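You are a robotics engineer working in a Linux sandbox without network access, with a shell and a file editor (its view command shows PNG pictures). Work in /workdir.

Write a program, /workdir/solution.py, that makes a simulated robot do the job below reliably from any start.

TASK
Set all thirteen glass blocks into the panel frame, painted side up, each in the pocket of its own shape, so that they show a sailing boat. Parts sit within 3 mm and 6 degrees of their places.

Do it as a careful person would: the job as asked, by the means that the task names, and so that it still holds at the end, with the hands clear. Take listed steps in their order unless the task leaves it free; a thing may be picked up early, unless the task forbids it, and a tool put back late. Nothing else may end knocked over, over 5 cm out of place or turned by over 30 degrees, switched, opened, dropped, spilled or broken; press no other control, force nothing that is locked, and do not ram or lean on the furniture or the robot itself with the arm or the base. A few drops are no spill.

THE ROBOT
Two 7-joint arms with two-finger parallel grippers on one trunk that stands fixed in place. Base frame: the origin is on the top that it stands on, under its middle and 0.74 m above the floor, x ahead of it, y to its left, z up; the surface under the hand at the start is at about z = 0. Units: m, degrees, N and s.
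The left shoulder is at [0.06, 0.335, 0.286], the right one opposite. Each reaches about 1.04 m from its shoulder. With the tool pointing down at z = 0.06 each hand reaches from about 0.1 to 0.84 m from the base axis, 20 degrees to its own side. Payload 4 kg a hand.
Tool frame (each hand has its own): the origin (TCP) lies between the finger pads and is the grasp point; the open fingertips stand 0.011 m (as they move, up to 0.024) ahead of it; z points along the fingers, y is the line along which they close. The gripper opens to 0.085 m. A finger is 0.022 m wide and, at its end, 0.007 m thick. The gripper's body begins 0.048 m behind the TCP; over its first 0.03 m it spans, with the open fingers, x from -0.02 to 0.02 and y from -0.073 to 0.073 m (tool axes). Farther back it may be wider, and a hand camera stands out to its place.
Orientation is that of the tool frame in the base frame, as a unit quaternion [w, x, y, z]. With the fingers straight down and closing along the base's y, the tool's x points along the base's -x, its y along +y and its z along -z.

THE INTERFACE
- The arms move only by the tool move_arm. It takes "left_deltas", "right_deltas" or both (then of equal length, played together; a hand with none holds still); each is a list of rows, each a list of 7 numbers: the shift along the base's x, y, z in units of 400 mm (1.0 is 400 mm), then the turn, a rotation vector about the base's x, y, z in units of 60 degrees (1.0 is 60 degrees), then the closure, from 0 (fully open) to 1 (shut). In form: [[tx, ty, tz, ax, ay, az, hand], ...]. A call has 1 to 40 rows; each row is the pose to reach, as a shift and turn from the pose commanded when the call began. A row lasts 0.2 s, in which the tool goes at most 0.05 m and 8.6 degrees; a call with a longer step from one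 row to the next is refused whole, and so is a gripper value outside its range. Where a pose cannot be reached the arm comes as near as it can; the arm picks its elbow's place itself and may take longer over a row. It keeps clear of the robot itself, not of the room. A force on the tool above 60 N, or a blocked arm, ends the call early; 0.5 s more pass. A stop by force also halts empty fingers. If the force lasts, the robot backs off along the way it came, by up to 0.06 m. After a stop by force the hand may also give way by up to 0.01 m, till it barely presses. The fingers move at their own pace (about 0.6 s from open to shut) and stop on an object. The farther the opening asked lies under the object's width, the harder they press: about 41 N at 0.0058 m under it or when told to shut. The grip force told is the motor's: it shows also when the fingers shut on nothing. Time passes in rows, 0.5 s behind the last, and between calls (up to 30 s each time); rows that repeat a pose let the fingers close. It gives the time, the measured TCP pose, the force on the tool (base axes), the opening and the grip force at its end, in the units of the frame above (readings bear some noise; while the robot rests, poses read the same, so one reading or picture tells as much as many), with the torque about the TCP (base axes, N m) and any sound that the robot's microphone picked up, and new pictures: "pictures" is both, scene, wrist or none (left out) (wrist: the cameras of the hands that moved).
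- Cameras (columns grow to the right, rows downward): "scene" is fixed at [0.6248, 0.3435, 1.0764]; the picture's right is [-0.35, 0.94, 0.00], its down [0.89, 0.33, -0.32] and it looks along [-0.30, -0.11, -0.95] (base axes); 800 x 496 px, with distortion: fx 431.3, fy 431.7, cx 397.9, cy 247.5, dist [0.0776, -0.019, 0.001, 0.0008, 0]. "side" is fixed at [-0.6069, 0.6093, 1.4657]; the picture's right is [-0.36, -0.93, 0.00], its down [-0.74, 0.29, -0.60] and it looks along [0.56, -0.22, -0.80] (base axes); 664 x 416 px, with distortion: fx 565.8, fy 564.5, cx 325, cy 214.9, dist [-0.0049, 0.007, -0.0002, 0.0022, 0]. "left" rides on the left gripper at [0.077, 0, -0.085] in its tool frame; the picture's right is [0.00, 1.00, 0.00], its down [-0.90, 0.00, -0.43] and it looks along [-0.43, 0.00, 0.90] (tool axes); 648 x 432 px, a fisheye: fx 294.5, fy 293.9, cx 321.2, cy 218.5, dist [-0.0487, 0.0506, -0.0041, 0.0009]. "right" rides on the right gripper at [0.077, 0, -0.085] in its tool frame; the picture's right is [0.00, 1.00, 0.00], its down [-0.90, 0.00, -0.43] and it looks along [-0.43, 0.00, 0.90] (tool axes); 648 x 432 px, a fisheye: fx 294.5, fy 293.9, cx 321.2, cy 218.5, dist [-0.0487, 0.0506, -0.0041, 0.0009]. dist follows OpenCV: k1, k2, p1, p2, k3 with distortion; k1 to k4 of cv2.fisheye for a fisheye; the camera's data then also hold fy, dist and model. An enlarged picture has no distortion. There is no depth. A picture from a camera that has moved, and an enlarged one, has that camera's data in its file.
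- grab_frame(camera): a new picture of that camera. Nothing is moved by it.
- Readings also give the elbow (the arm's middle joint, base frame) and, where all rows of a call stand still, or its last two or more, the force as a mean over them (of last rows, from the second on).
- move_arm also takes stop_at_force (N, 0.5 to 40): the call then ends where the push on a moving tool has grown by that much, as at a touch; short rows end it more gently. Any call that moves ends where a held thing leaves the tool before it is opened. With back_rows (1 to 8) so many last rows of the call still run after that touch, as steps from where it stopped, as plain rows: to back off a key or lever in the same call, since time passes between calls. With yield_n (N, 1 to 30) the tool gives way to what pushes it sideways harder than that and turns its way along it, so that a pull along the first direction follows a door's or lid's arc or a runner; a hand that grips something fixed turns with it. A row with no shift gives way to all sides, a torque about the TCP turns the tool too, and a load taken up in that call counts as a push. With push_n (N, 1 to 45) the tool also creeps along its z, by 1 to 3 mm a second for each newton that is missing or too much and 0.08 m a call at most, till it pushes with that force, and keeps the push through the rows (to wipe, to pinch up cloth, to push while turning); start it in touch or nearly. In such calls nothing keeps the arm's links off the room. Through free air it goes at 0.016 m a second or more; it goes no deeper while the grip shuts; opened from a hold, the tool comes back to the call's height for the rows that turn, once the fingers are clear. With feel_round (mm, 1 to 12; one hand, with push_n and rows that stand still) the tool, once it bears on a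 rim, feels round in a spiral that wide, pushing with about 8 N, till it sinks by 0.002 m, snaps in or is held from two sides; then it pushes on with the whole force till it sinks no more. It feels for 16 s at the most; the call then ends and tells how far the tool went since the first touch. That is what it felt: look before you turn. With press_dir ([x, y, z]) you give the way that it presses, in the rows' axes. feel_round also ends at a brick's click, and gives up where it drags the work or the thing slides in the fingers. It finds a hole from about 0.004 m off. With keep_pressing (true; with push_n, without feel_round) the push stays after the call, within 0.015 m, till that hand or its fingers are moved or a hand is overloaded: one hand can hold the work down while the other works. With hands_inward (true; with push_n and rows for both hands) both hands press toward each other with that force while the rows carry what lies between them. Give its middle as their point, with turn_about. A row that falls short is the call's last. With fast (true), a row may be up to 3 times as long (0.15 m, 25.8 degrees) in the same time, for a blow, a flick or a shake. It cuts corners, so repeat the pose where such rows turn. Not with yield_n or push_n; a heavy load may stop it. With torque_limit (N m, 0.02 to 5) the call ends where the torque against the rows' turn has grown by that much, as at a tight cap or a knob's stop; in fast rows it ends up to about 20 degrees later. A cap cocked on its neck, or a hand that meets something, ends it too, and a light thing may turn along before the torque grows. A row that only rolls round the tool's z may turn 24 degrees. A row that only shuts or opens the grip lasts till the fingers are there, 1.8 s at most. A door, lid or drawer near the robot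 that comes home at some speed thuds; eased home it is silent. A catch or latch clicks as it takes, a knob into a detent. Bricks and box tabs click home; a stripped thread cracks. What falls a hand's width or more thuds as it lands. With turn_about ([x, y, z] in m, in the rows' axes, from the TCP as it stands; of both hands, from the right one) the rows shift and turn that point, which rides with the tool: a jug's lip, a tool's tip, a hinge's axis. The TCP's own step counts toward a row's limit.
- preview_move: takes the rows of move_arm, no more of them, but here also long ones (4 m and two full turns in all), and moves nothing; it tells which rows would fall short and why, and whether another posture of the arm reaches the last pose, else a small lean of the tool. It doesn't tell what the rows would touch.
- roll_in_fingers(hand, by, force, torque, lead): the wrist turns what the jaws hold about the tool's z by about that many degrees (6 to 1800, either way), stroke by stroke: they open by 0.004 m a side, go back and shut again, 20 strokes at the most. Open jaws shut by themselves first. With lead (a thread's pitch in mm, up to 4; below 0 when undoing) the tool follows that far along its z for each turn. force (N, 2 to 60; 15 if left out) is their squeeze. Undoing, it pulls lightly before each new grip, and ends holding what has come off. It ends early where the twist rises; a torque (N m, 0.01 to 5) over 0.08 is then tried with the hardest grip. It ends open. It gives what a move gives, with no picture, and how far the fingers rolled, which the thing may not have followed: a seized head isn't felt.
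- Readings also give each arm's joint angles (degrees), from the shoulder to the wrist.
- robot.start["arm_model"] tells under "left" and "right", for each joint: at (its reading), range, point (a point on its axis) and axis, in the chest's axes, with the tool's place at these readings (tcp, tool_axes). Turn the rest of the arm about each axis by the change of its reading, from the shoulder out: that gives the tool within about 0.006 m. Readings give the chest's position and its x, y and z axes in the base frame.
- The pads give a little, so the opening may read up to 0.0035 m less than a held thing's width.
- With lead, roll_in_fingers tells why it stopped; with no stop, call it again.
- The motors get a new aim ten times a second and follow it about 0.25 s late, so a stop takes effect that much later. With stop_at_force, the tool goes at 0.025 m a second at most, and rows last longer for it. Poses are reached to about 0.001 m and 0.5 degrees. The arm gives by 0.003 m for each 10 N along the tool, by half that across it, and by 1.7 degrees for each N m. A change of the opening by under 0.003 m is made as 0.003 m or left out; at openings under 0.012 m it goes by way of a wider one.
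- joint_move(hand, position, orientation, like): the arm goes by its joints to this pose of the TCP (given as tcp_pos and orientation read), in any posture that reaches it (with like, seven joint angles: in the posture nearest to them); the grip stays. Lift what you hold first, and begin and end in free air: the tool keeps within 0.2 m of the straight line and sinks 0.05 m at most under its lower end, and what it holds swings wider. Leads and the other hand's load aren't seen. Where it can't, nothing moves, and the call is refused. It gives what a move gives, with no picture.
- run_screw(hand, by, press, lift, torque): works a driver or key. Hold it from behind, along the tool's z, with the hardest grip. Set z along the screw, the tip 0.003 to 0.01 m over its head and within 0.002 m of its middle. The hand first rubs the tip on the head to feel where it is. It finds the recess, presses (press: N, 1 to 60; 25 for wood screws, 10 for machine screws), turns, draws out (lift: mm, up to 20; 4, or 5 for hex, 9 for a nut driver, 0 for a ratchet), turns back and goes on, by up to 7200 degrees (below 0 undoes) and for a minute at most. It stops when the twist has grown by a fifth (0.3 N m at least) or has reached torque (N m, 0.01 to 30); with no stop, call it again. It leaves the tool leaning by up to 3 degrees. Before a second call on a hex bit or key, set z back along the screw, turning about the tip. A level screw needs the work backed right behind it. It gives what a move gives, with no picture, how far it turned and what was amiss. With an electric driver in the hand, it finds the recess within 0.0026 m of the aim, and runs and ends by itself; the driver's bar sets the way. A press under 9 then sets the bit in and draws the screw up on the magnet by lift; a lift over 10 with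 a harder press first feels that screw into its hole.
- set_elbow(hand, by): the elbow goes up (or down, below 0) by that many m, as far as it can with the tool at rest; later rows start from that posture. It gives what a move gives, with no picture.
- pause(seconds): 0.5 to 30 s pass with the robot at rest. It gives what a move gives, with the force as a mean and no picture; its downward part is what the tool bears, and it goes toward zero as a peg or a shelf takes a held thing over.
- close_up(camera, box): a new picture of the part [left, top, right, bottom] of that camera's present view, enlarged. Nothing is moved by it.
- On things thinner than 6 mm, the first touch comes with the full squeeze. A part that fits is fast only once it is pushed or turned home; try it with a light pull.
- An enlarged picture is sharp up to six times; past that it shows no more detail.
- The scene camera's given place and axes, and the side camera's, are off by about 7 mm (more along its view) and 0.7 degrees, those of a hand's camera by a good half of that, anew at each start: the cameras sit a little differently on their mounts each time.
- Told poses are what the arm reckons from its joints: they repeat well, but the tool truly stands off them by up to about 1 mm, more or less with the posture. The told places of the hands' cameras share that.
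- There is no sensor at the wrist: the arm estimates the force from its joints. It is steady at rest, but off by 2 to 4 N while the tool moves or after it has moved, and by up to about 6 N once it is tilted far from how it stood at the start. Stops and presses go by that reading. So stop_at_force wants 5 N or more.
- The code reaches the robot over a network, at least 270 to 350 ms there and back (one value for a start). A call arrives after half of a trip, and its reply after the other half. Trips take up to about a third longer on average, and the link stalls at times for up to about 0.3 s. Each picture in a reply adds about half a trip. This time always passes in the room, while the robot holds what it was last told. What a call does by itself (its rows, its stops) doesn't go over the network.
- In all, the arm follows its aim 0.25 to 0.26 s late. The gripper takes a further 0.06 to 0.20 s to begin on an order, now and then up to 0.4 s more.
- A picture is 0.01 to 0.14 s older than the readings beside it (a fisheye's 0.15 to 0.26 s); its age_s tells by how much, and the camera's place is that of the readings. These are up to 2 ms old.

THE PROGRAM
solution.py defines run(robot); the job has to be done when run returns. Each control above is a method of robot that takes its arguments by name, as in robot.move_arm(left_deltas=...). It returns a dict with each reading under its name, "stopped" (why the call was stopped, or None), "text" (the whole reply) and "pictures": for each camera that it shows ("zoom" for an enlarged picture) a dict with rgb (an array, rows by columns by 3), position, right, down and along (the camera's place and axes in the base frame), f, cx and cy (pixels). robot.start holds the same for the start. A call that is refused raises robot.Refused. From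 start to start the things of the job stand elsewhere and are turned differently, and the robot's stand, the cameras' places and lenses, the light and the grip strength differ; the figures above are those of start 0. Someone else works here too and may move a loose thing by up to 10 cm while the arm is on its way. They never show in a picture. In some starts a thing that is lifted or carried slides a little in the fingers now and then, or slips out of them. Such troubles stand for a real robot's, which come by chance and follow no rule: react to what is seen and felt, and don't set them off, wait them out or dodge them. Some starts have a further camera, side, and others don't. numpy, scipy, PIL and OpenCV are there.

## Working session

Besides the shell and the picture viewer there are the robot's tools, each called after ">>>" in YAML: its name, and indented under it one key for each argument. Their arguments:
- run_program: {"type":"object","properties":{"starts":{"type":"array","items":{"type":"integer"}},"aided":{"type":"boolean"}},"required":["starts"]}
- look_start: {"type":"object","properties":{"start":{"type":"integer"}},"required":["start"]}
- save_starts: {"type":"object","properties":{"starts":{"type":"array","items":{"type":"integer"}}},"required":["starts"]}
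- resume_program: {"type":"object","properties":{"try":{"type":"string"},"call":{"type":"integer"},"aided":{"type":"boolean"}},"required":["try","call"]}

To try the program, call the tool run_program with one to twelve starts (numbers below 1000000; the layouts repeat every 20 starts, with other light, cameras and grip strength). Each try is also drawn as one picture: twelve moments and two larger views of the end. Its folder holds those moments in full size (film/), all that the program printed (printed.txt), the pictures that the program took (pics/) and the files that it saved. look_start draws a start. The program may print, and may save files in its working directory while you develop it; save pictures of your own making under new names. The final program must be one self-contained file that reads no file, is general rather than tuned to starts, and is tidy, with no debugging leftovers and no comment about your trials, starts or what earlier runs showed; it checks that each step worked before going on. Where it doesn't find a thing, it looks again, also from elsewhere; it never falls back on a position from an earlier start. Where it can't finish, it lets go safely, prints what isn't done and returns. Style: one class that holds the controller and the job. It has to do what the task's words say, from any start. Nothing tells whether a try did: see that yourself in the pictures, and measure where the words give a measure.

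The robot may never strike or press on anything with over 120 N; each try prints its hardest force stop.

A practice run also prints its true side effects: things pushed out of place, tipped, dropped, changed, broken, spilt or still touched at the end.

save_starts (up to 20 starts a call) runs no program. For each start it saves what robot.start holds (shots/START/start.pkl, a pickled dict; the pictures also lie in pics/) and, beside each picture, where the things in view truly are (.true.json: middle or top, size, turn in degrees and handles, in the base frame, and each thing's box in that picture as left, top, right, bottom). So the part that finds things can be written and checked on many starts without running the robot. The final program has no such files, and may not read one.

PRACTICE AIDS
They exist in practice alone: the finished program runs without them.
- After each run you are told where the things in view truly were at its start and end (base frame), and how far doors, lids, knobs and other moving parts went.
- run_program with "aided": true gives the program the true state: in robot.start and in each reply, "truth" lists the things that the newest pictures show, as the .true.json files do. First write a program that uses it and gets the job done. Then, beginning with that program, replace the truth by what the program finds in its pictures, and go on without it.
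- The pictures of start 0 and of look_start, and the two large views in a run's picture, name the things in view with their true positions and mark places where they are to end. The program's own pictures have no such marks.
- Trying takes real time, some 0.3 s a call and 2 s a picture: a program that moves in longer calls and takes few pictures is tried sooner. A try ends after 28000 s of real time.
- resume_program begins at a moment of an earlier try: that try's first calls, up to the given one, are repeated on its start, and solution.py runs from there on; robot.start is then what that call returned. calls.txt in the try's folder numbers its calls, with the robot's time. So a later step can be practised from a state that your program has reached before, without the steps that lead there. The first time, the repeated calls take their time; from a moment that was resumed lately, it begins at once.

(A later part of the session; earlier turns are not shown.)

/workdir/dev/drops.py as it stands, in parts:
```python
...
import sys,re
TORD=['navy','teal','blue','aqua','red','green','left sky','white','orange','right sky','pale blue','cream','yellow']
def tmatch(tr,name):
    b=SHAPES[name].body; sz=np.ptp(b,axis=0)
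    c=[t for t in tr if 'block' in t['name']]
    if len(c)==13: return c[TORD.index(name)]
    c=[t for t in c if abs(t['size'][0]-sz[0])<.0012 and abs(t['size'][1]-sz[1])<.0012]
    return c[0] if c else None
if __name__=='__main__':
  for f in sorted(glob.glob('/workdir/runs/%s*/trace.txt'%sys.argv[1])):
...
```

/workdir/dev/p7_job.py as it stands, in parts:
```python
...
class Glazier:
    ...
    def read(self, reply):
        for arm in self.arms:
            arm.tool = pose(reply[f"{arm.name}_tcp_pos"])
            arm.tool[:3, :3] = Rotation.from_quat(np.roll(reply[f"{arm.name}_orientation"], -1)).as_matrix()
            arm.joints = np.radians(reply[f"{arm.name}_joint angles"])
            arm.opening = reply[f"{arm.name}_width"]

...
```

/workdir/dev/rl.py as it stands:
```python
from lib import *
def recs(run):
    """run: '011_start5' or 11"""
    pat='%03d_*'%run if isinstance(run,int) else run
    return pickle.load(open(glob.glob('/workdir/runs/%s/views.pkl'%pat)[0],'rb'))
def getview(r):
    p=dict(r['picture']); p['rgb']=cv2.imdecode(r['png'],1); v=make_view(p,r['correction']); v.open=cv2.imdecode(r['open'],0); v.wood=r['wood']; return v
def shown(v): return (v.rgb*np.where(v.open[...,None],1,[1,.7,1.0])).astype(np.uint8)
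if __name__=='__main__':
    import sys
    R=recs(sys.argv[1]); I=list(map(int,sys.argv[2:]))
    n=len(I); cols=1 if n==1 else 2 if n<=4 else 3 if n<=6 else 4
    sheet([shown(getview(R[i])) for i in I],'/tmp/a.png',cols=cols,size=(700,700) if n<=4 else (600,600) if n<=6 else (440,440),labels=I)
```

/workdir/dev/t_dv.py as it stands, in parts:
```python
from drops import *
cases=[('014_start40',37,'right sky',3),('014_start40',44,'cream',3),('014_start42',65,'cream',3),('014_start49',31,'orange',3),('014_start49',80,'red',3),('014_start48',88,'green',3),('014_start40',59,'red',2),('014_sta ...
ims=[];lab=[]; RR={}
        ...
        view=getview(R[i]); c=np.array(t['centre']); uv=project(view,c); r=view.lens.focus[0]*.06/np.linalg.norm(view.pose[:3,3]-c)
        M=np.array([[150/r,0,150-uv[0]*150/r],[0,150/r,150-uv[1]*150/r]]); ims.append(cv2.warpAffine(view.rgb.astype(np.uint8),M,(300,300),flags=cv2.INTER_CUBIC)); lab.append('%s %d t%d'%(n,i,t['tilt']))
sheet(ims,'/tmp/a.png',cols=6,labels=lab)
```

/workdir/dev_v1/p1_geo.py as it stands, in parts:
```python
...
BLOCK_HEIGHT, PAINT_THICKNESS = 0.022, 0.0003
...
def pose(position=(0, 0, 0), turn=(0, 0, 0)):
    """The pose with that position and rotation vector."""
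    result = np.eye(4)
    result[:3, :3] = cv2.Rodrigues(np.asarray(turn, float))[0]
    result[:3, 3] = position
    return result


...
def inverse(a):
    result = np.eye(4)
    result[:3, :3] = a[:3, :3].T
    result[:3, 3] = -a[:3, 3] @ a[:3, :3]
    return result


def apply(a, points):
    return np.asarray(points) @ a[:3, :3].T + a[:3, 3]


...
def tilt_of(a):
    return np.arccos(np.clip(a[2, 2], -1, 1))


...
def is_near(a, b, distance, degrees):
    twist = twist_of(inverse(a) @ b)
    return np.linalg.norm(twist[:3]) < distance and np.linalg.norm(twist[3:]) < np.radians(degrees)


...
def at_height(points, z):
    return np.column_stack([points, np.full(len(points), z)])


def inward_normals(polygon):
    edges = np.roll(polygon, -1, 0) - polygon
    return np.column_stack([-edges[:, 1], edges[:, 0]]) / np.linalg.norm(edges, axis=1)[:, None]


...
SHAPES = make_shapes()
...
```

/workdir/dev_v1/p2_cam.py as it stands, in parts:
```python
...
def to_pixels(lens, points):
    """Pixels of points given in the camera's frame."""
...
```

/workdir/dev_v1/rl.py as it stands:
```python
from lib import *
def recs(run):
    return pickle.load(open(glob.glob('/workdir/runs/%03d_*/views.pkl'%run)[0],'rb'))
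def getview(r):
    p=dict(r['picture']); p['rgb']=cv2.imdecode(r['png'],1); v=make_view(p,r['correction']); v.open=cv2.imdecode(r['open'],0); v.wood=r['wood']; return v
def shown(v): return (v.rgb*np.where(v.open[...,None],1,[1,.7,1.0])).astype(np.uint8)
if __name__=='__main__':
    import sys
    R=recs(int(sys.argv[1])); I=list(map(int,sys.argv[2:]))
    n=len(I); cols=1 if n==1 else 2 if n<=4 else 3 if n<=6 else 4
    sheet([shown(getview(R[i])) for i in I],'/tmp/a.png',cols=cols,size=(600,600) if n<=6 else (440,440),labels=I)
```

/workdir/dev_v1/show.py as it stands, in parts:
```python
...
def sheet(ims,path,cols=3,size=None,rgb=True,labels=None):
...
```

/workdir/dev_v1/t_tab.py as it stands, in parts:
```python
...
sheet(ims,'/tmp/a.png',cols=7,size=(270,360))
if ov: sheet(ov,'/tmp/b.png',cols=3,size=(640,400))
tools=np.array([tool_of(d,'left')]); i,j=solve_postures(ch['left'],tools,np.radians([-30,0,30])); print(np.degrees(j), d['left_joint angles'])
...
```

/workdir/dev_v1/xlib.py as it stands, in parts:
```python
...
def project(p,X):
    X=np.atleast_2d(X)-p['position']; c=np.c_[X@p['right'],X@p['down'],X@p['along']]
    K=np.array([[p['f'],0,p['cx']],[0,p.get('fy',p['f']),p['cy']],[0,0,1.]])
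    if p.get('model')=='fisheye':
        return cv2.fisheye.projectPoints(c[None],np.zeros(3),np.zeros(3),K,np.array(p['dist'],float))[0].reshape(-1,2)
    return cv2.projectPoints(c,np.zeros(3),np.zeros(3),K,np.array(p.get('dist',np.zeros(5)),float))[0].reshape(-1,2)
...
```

View /tmp/a.png

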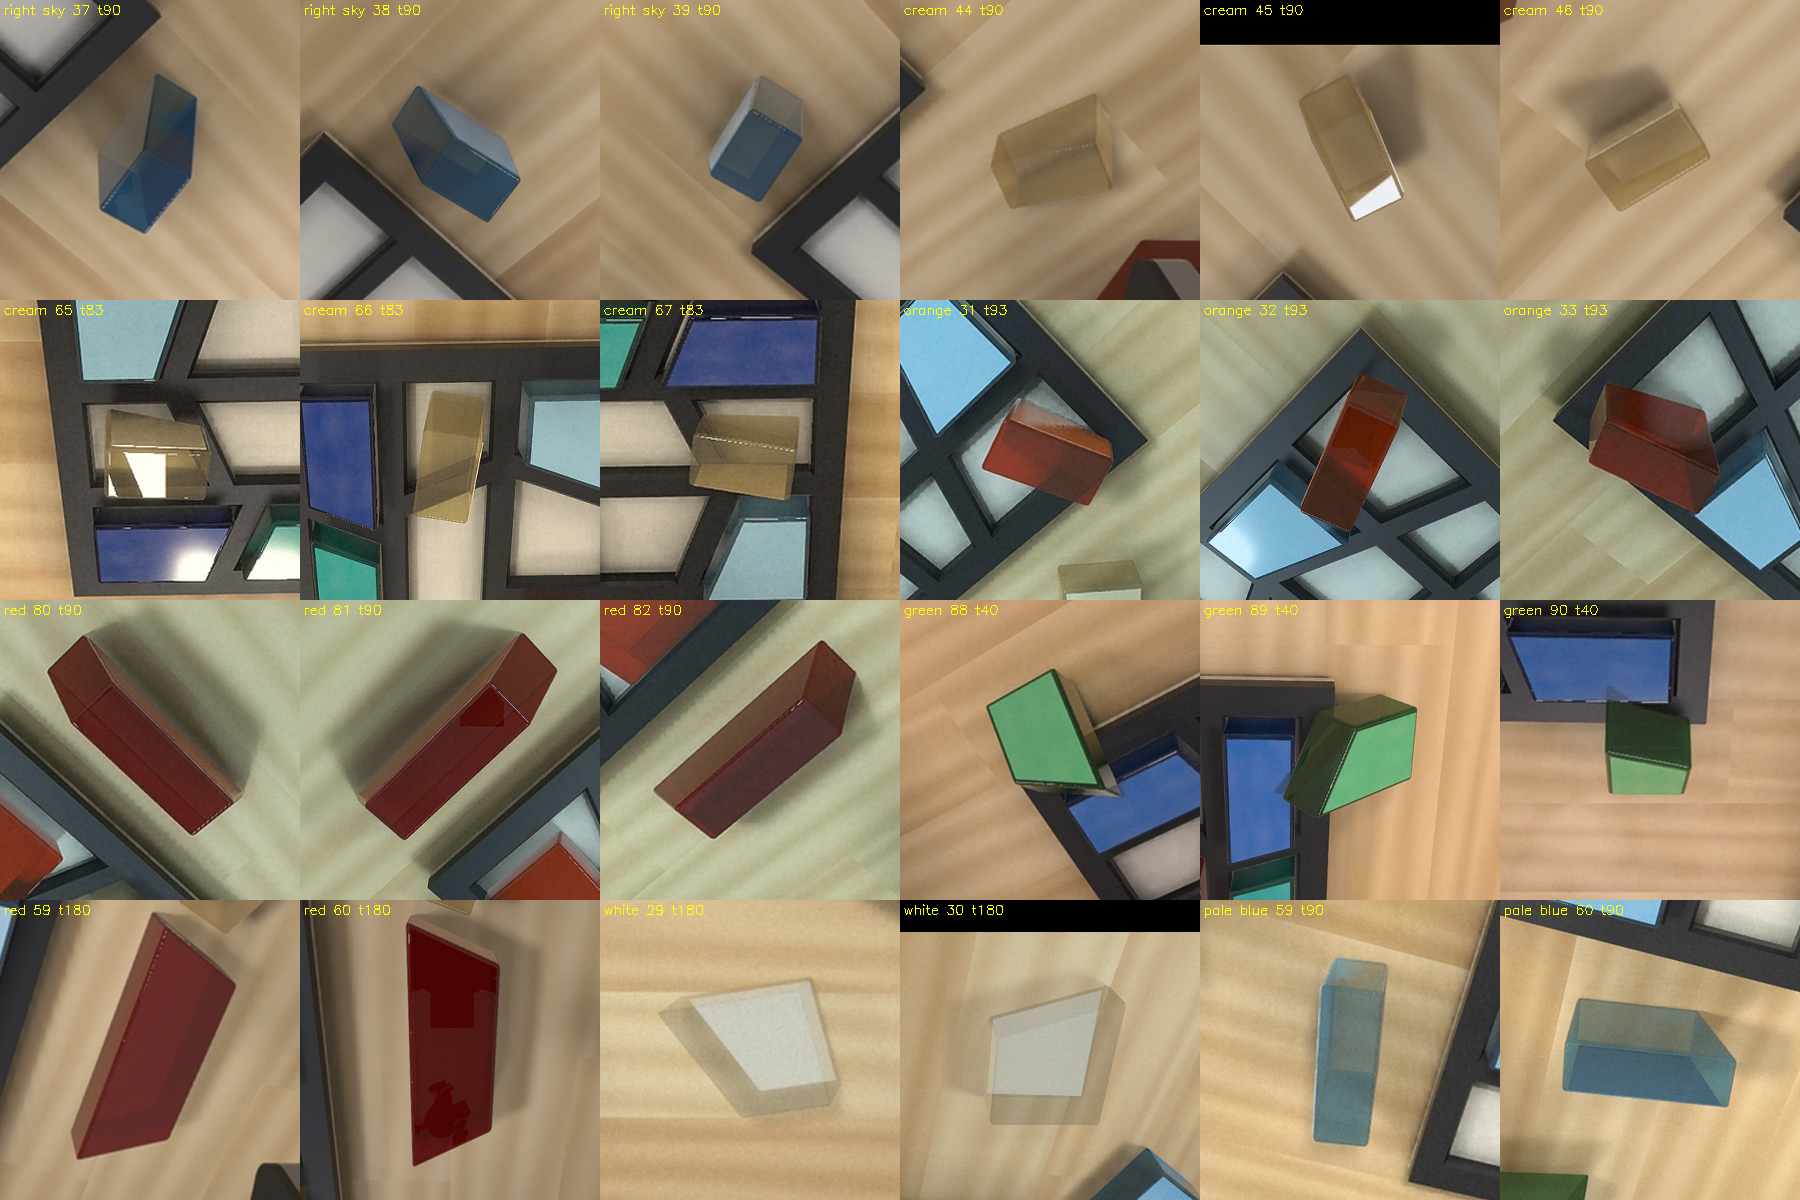

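```bash
cd /workdir/dev; cat > t_any.py <<'EOF'
from drops import *
import time
WAYS=12
def edge_maps(view):
    """oriented edge strength 0..1"""
    scale=view.lens.focus[0]/np.linalg.norm(view.pose[2,3])/1000  # px per mm
    log=cv2.GaussianBlur(view.log,(0,0),max(0.6,0.25*scale))
    dx,dy=(cv2.Sobel(log,cv2.CV_32F,*o,scale=1/8*scale) for o in((1,0),(0,1)))
    xx,xy,yy=(cv2.GaussianBlur((a*b).sum(2),(0,0),0.8) for a,b in((dx,dx),(dx,dy),(dy,dy)))
    strength=np.sqrt(np.hypot(xx-yy,2*xy)); angle=np.arctan2(2*xy,xx-yy)/2
    ys,xs=np.indices(strength.shape,dtype=np.float32); r=1.2*scale
    side=np.maximum(*(cv2.remap(strength,xs+s*r*np.cos(angle),ys+s*r*np.sin(angle),cv2.INTER_LINEAR) for s in(-1,1)))
    low=np.minimum(*(cv2.remap(strength,xs+s*r*np.cos(angle),ys+s*r*np.sin(angle),cv2.INTER_LINEAR) for s in(-1,1)))
    n=.4*scale
    peak=strength>=np.maximum(*(cv2.remap(strength,xs+s*np.cos(angle),ys+s*np.sin(angle),cv2.INTER_LINEAR) for s in(-1,1)))
    noise=np.median(strength)
    return np.clip((strength-low-1.0*noise)/(2.5*noise),0,1)*peak*view.open,angle,noise,scale
if __name__=='__main__':
    cases=[('014_start40',37,'right sky',3),('014_start40',44,'cream',3),('014_start42',65,'cream',3),('014_start49',31,'orange',3),('014_start48',88,'green',3),('014_start42',29,'white',2),('014_start49',59,'pale blue',1)]
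    ims=[];lab=[]; RR={}
    for run,v,n,k in cases:
        R=RR.setdefault(run,None) or recs(run); RR[run]=R
        t=tmatch(R[v]['truth'],n)
        for i in range(v,v+k):
            view=getview(R[i]); c=np.array(t['centre']); uv=project(view,c); r=view.lens.focus[0]*.06/np.linalg.norm(view.pose[:3,3]-c)
            e,a,noise,scale=edge_maps(view); print(n,i,view.rgb.shape,noise,scale)
            M=np.array([[150/r,0,150-uv[0]*150/r],[0,150/r,150-uv[1]*150/r]]); ims.append(cv2.warpAffine((e*255).astype(np.uint8),M,(300,300),flags=cv2.INTER_LINEAR)); lab.append('%s %d t%d'%(n,i,t['tilt']))
    sheet(ims,'/tmp/a.png',cols=6,labels=lab)
EOF
python3 t_any.py
```

```text
Traceback (most recent call last):
  File "/workdir/dev/t_any.py", line 26, in <module>
    e,a,noise,scale=edge_maps(view); print(n,i,view.rgb.shape,noise,scale)
                    ~~~~~~~~~^^^^^^
  File "/workdir/dev/t_any.py", line 12, in edge_maps
    side=np.maximum(*(cv2.remap(strength,xs+s*r*np.cos(angle),ys+s*r*np.sin(angle),cv2.INTER_LINEAR) for s in(-1,1)))
  File "/workdir/dev/t_any.py", line 12, in <genexpr>
    side=np.maximum(*(cv2.remap(strength,xs+s*r*np.cos(angle),ys+s*r*np.sin(angle),cv2.INTER_LINEAR) for s in(-1,1)))
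                      ~~~~~~~~~^^^^^^^^^^^^^^^^^^^^^^^^^^^^^^^^^^^^^^^^^^^^^^^^^^^^^^^^^^^^^^^^^^^^^
cv2.error: OpenCV(4.12.0) /io/opencv/modules/imgproc/src/imgwarp.cpp:1821: error: (-215:Assertion failed) ((map1.type() == CV_32FC2 || map1.type() == CV_16SC2) && map2.empty()) || (map1.type() == CV_32FC1 && map2.type() == CV_32FC1) in function 'remap'
```

View /tmp/a.png

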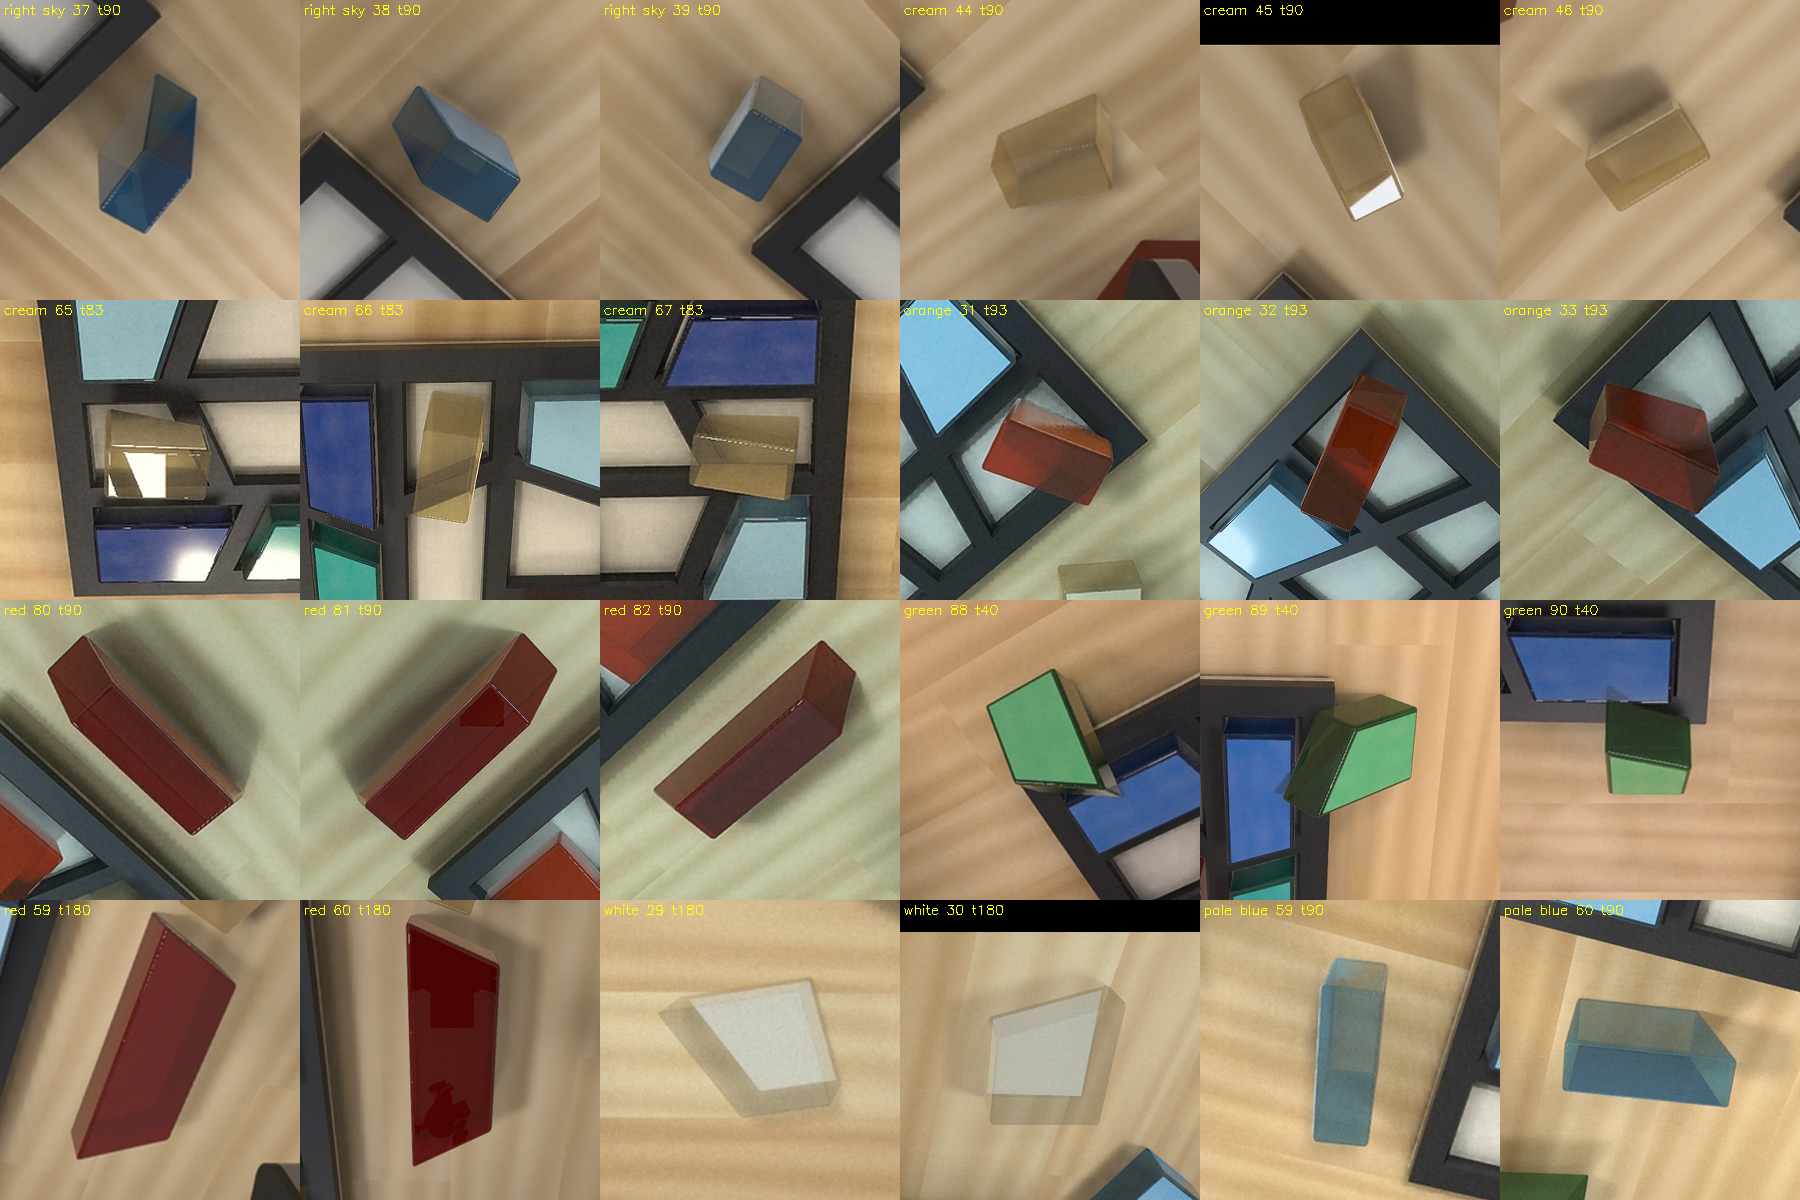

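```bash
cd /workdir/dev; cat > t_any.py <<'EOF'
from drops import *
import time
def edge_maps(view,k=(2.5,4.5)):
    log=cv2.GaussianBlur(view.log,(0,0),0.8)
    dx,dy=(cv2.Sobel(log,cv2.CV_32F,*o) for o in((1,0),(0,1)))
    xx,xy,yy=(cv2.GaussianBlur((a*b).sum(2),(0,0),0.8) for a,b in((dx,dx),(dx,dy),(dy,dy)))
    strength=np.sqrt(np.hypot(xx-yy,2*xy)); angle=np.arctan2(2*xy,xx-yy)/2
    noise=np.median(strength)
    s=np.minimum(strength/noise*100,30000)
    e=cv2.Canny((s*np.cos(angle)).astype(np.int16),(s*np.sin(angle)).astype(np.int16),100*k[0],100*k[1],L2gradient=True)
    return (e>0)*view.open,angle,noise,view.lens.focus[0]/view.pose[2,3]/1000
if __name__=='__main__':
    cases=[('014_start40',37,'right sky',3),('014_start40',44,'cream',3),('014_start42',65,'cream',3),('014_start49',31,'orange',3),('014_start48',88,'green',3),('014_start42',29,'white',2),('014_start49',59,'pale blue',1)]
    ims=[];lab=[]; RR={}
    for run,v,n,k in cases:
        R=RR.setdefault(run,None) or recs(run); RR[run]=R
        t=tmatch(R[v]['truth'],n)
        for i in range(v,v+k):
            view=getview(R[i]); c=np.array(t['centre']); uv=project(view,c); r=view.lens.focus[0]*.06/np.linalg.norm(view.pose[:3,3]-c)
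            e,a,noise,scale=edge_maps(view); print(n,i,view.rgb.shape,noise,scale)
            M=np.array([[150/r,0,150-uv[0]*150/r],[0,150/r,150-uv[1]*150/r]]); ims.append(cv2.warpAffine((e*255).astype(np.uint8),M,(300,300),flags=cv2.INTER_LINEAR)); lab.append('%s %d t%d'%(n,i,t['tilt']))
    sheet(ims,'/tmp/b.png',cols=6,labels=lab)
EOF
python3 t_any.py
```

```text
right sky 37 (648, 648, 3) 0.08754783 2.010628236709737
right sky 38 (648, 648, 3) 0.06434532 3.052066871165657
right sky 39 (648, 648, 3) 0.08643082 2.0089104923604446
cream 44 (648, 648, 3) 0.09770359 2.007620587472372
cream 45 (648, 648, 3) 0.063926384 3.040384528463706
cream 46 (648, 648, 3) 0.0906913 2.018101433682546
cream 65 (648, 648, 3) 0.1300742 2.0701467021201334
cream 66 (648, 648, 3) 0.09589966 3.1073975146095267
cream 67 (648, 648, 3) 0.11483306 2.0693044343142453
orange 31 (648, 648, 3) 0.11643751 2.0295443749356386
orange 32 (648, 648, 3) 0.08904134 3.0715429887539925
orange 33 (648, 648, 3) 0.11247115 2.025225856040872
green 88 (648, 648, 3) 0.1029652 2.073817658535268
green 89 (648, 648, 3) 0.081845075 3.096251485311386
green 90 (648, 648, 3) 0.11630752 2.0603059079398682
white 29 (648, 648, 3) 0.107930124 2.030465529465784
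white 30 (648, 648, 3) 0.06820458 4.659037445991655
pale blue 59 (648, 648, 3) 0.112191156 2.021356612090362
```

View /tmp/b.png

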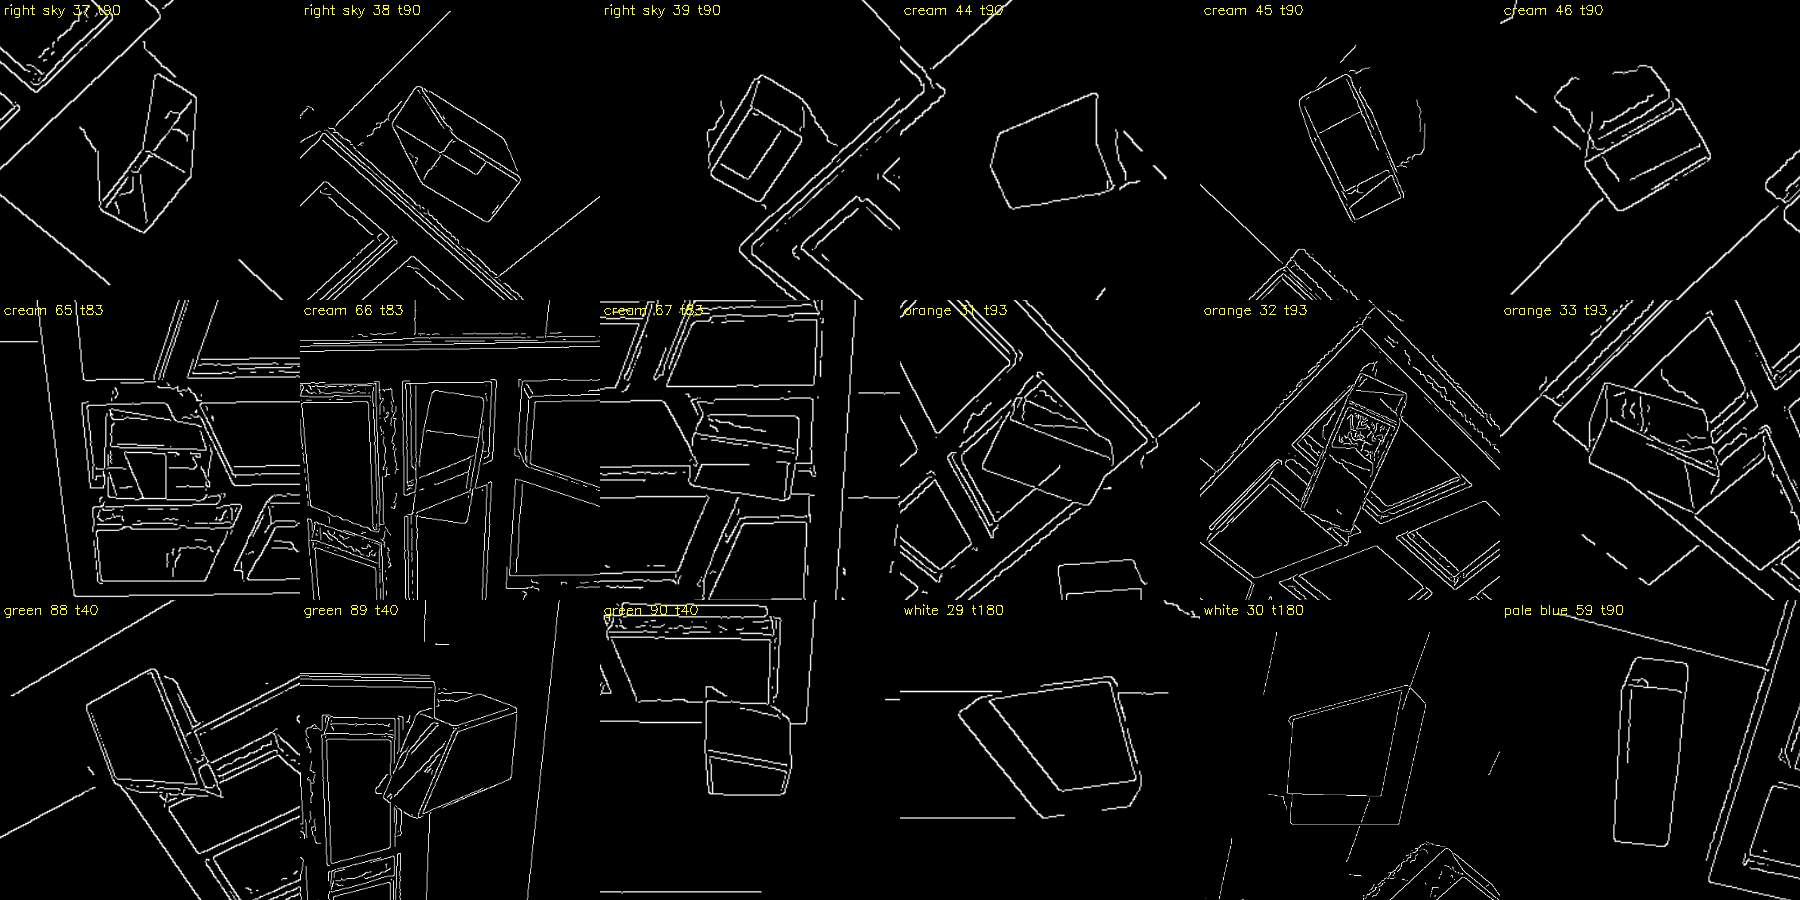

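```bash
cd /workdir/dev; cat > q_any.py <<'EOF'
EDGE_WAYS = 12
# The corners of a block's edges, and the faces that meet there: the four sides, the bottom and the top.
EDGE_ENDS, EDGE_FACES = np.array(
    [((i + up, (i + 1) % 4 + up), (i, 4 + up // 4)) for up in (0, 4) for i in range(4)]
    + [((i, i + 4), (i, (i - 1) % 4)) for i in range(4)]).swapaxes(0, 1)


def edge_distances(view):
    """For each direction in an enlarged view, how far (m) each pixel is from an edge that runs that way."""
    dx, dy = (cv2.Sobel(cv2.GaussianBlur(view.log, (0, 0), 0.8), -1, *order) for order in ((1, 0), (0, 1)))
    xx, xy, yy = (cv2.GaussianBlur((a * b).sum(2), (0, 0), 0.8) for a, b in ((dx, dx), (dx, dy), (dy, dy)))
    slope = np.sqrt(xx - yy + 2j * xy)
    slope *= 10 / np.median(np.abs(slope))
    edges = cv2.Canny(slope.real.astype(np.int16), slope.imag.astype(np.int16), 25, 45, L2gradient=True) > 0
    ways = np.angle(slope * 1j) / np.pi * EDGE_WAYS
    size = np.float32(view.pose[2, 3] / view.lens.focus[0])
    return np.stack([size * cv2.distanceTransform((~edges | ((ways - way + 1) % EDGE_WAYS > 2)).astype(np.uint8),
                                                  cv2.DIST_L2, 3) for way in range(EDGE_WAYS)])


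def answers(distances, view, blur):
    size = view.pose[2, 3] / view.lens.focus[0]
    near = np.maximum(1 - (distances / blur) ** 2, 0)
    wide = int((0.012 + 2 * blur) / size)
    out = np.stack([(each - DENS * cv2.blur(each, (wide, wide))) * view.open for each in near])
    out[:, [0, -1]] = out[:, :, [0, -1]] = 0
    return out


def outline_score(view, answer, shape, poses):
    """How well the visible edges of a block in each of many poses lie on the edges in a view."""
    local = (inverse(view.pose) @ poses).astype(np.float32)
    corners = shape.corners.astype(np.float32) @ local[:, :3, :3].swapaxes(1, 2) + local[:, None, :3, 3]
    normals = np.vstack([at_height(-inward_normals(shape.body), 0), (0, 0, -1), (0, 0, 1)]).astype(np.float32)
    facing = ((normals @ local[:, :3, :3].swapaxes(1, 2)) * corners[:, [0, 1, 2, 3, 0, 4]]).sum(2) < 0
    start, end = np.moveaxis(to_pixels(view.lens, corners).astype(np.float32)[:, EDGE_ENDS], 2, 0)
    line = end - start
    weight = np.array([0, 1, INNER])[facing[:, EDGE_FACES].sum(2)] * np.linalg.norm(line, axis=2)
    way = np.round(np.arctan2(line[..., 1], line[..., 0]) / np.pi * EDGE_WAYS).astype(int) % EDGE_WAYS
    total = 0
    for part in (0.12, 0.37, 0.63, 0.88):
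        x, y = np.moveaxis(np.clip(start + part * line + 0.5, 0, view.lens.size - 1).astype(int), 2, 0)
        total = total + answer[way, y, x] / 4
    return (total * weight).sum(1) / weight.sum(1)

DENS, INNER = 0.7, 0.5

def jostled(poses, shape, size, random):
    middle = pose((0, 0, -BLOCK_HEIGHT / 2))
    nudges = np.tile(np.eye(4), (len(poses), 1, 1))
    steps = size * random.normal(size=(2, len(poses), 3)) * random.random((len(poses), 1))
    nudges[:, :3, :3], nudges[:, :3, 3] = Rotation.from_rotvec(steps[0] / 0.02).as_matrix(), steps[1]
    return poses @ (middle @ nudges @ inverse(middle))


def lowest(poses, shape):
    return (poses[:, 2, :3] @ shape.corners.T).min(1) + poses[:, 2, 3]


def scatter(shape, points, random):
    turns = Rotation.random(len(points), random_state=random).as_matrix()
    poses = np.tile(np.eye(4), (len(points), 1, 1))
    poses[:, :3, :3] = turns
    poses[:, :3, 3] = points + turns[:, :, 2] * BLOCK_HEIGHT / 2
    poses[:, 2, 3] -= np.minimum(lowest(poses, shape), 0)
    return poses


def anneal(views, shape, poses, schedule, random, log=None):
    distances = [edge_distances(view) for view in views]
    for blur, count, rounds in schedule:
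        maps = [answers(each, view, blur) for each, view in zip(distances, views)]

        def score(poses):
            low = lowest(poses, shape)
            return (np.mean([outline_score(view, each, shape, poses) for view, each in zip(views, maps)], 0)
                    - 50 * np.maximum(np.maximum(-0.001 - low, low - 0.031), 0))

        scores = np.concatenate([score(poses[i:i + 10000]) for i in range(0, len(poses), 10000)])
        best = np.argsort(-scores)[:count]
        poses, scores = poses[best], scores[best]
        for _ in range(rounds):
            others = jostled(poses, shape, blur * STEP, random)
            gains = score(others)
            poses[gains > scores], scores = others[gains > scores], np.maximum(gains, scores)
        if log: log(blur, poses, scores)
    best = np.argsort(-scores)
    return poses[best], scores[best]
STEP = 0.7
EOF
cat > t_any2.py <<'EOF'
from drops import *
import time
exec(open('q_any.py').read())
cases=[('014_start40',37,'right sky',3),('014_start40',44,'cream',3),('014_start42',58,'right sky',3),('014_start42',65,'cream',3),('014_start49',31,'orange',3),('014_start49',59,'pale blue',3),('014_start49',80,'red',3),('014_start48',88,'green',3),('014_start40',59,'red',2),('014_start42',29,'white',2)]
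def wire(im,view,shape,P,M,col):
    uv=project(view,apply(P,shape.corners))@M[:,:2].T+M[:,2]
    for a,b in EDGE_ENDS: cv2.line(im,*[tuple(np.round(uv[k]*16).astype(int).tolist()) for k in(a,b)],col if min(a,b)<4 else (255,255,0),1,cv2.LINE_AA,4)
def crop(view,c,shape=None,P=None,S=300):
    uv=project(view,c); r=view.lens.focus[0]*.055/np.linalg.norm(view.pose[:3,3]-c); h=S/2
    M=np.array([[h/r,0,h-uv[0]*h/r],[0,h/r,h-uv[1]*h/r]]); im=cv2.warpAffine(view.rgb.astype(np.uint8),M,(S,S),flags=cv2.INTER_CUBIC)
    if P is not None: wire(im,view,shape,P,M,(255,0,255))
    return im
def cen(P): return apply(P,[0,0,-.011])
if __name__=='__main__':
  ims=[];lab=[]; RR={}
  for run,v,n,k in cases:
    R=RR.setdefault(run,None) or recs(run); RR[run]=R
    t=tmatch(R[v]['truth'],n); c=np.array(t['centre']); views=[getview(R[i]) for i in range(v,v+k)]; rng=np.random.default_rng(0); sh=SHAPES[n]
    t0=time.time(); N=60000; W=float(sys.argv[1])
    pts=np.r_[c[:2],0]+rng.uniform((-W,-W,.011),(W,W,.045),(N,3))
    def log(b,P,s):
        ok=(np.linalg.norm(P[:,:3,3]-P[:,:3,2]*.011-c,axis=1)<.009)&(np.abs(np.degrees(np.arccos(np.clip(P[:,2,2],-1,1)))-t['tilt'])<15)
        o=np.argsort(-s); print('   ',b,len(P),'best %.2f'%s.max(),'near',ok.sum(),'rank',np.flatnonzero(ok[o])[:3],end=';')
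    P,s=anneal(views,sh,scatter(sh,pts,rng),[(.007,4000,10),(.004,1000,25),(.002,300,40),(.001,100,60)],rng,log)
    other=next((s[i] for i in range(len(P)) if not is_near(P[i],P[0],.008,20)),0)
    print('\n',run,n,'t %.1f'%(time.time()-t0),'score %.2f next %.2f'%(s[0],other),'err',((cen(P[0])-c)*1000).round(1),'tilt',np.degrees(tilt_of(P[0])).round(),t['tilt'])
    for view in (views+views)[:3]: ims.append(crop(view,c,sh,P[0])); lab.append('%s t%d'%(n,t['tilt']))
  sheet(ims,'/tmp/b.png',cols=6,labels=lab)
EOF
python3 t_any2.py 0.03
```

```text
    0.007 4000 best 0.51 near 92 rank [0 1 2];    0.004 1000 best 0.61 near 47 rank [0 1 2];    0.002 300 best 0.59 near 31 rank [0 1 2];    0.001 100 best 0.60 near 20 rank [0 1 2];
 014_start40 right sky t 1.5 score 0.60 next 0.39 err [-3.4  2.  -0.4] tilt 90.0 90
    0.007 4000 best 0.60 near 16 rank [0 1 2];    0.004 1000 best 0.57 near 24 rank [0 1 2];    0.002 300 best 0.62 near 32 rank [0 1 2];    0.001 100 best 0.55 near 27 rank [0 1 2];
 014_start40 cream t 1.4 score 0.55 next 0.35 err [ 0.7 -0.4  2.4] tilt 89.0 90
    0.007 4000 best 0.44 near 168 rank [0 1 2];    0.004 1000 best 0.56 near 85 rank [0 1 2];    0.002 300 best 0.61 near 60 rank [0 1 2];    0.001 100 best 0.47 near 35 rank [0 1 2];
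 014_start42 right sky t 1.4 score 0.47 next 0.37 err [ 0.9  1.6 -2.4] tilt 91.0 90
    0.007 4000 best 0.47 near 211 rank [0 1 2];    0.004 1000 best 0.57 near 106 rank [0 1 2];    0.002 300 best 0.62 near 66 rank [0 1 2];    0.001 100 best 0.56 near 45 rank [0 1 2];
 014_start42 cream t 1.5 score 0.56 next 0.52 err [-0.4 -2.3  2.5] tilt 82.0 83
    0.007 4000 best 0.55 near 172 rank [0 3 5];    0.004 1000 best 0.64 near 113 rank [0 1 2];    0.002 300 best 0.67 near 84 rank [0 1 2];    0.001 100 best 0.59 near 48 rank [0 1 2];
 014_start49 orange t 1.4 score 0.59 next 0.52 err [ 0.3 -2.1 -3.7] tilt 93.0 93
    0.007 4000 best 0.64 near 17 rank [0 1 3];    0.004 1000 best 0.68 near 14 rank [0 1 2];    0.002 300 best 0.66 near 16 rank [0 1 2];    0.001 100 best 0.52 near 13 rank [0 1 2];
 014_start49 pale blue t 1.4 score 0.52 next 0.39 err [-2.6  2.7  1. ] tilt 89.0 90
    0.007 4000 best 0.43 near 14 rank [0 1 2];    0.004 1000 best 0.50 near 15 rank [0 1 2];    0.002 300 best 0.54 near 4 rank [0 1 3];    0.001 100 best 0.39 near 3 rank [0 4 8];
 014_start49 red t 1.4 score 0.39 next 0.39 err [ 0.4 -1.3  2.3] tilt 90.0 90
    0.007 4000 best 0.59 near 204 rank [0 1 2];    0.004 1000 best 0.62 near 81 rank [0 1 2];    0.002 300 best 0.62 near 38 rank [0 1 2];    0.001 100 best 0.50 near 24 rank [0 1 2];
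 014_start48 green t 1.4 score 0.50 next 0.35 err [-2.   0.7 -2.9] tilt 39.0 40
    0.007 4000 best 0.46 near 2 rank [ 241 1148];    0.004 1000 best 0.46 near 1 rank [535];    0.002 300 best 0.39 near 1 rank [152];    0.001 100 best 0.39 near 0 rank [];
 014_start40 red t 1.0 score 0.39 next 0.38 err [-19.6  30.   12.1] tilt 165.0 180
    0.007 4000 best 0.42 near 6 rank [ 0  8 51];    0.004 1000 best 0.42 near 8 rank [ 0  5 88];    0.002 300 best 0.39 near 2 rank [ 1 33];    0.001 100 best 0.38 near 2 rank [ 1 59];
 014_start42 white t 1.0 score 0.38 next 0.33 err [-3.1  7.7  0.1] tilt 2.0 180
```

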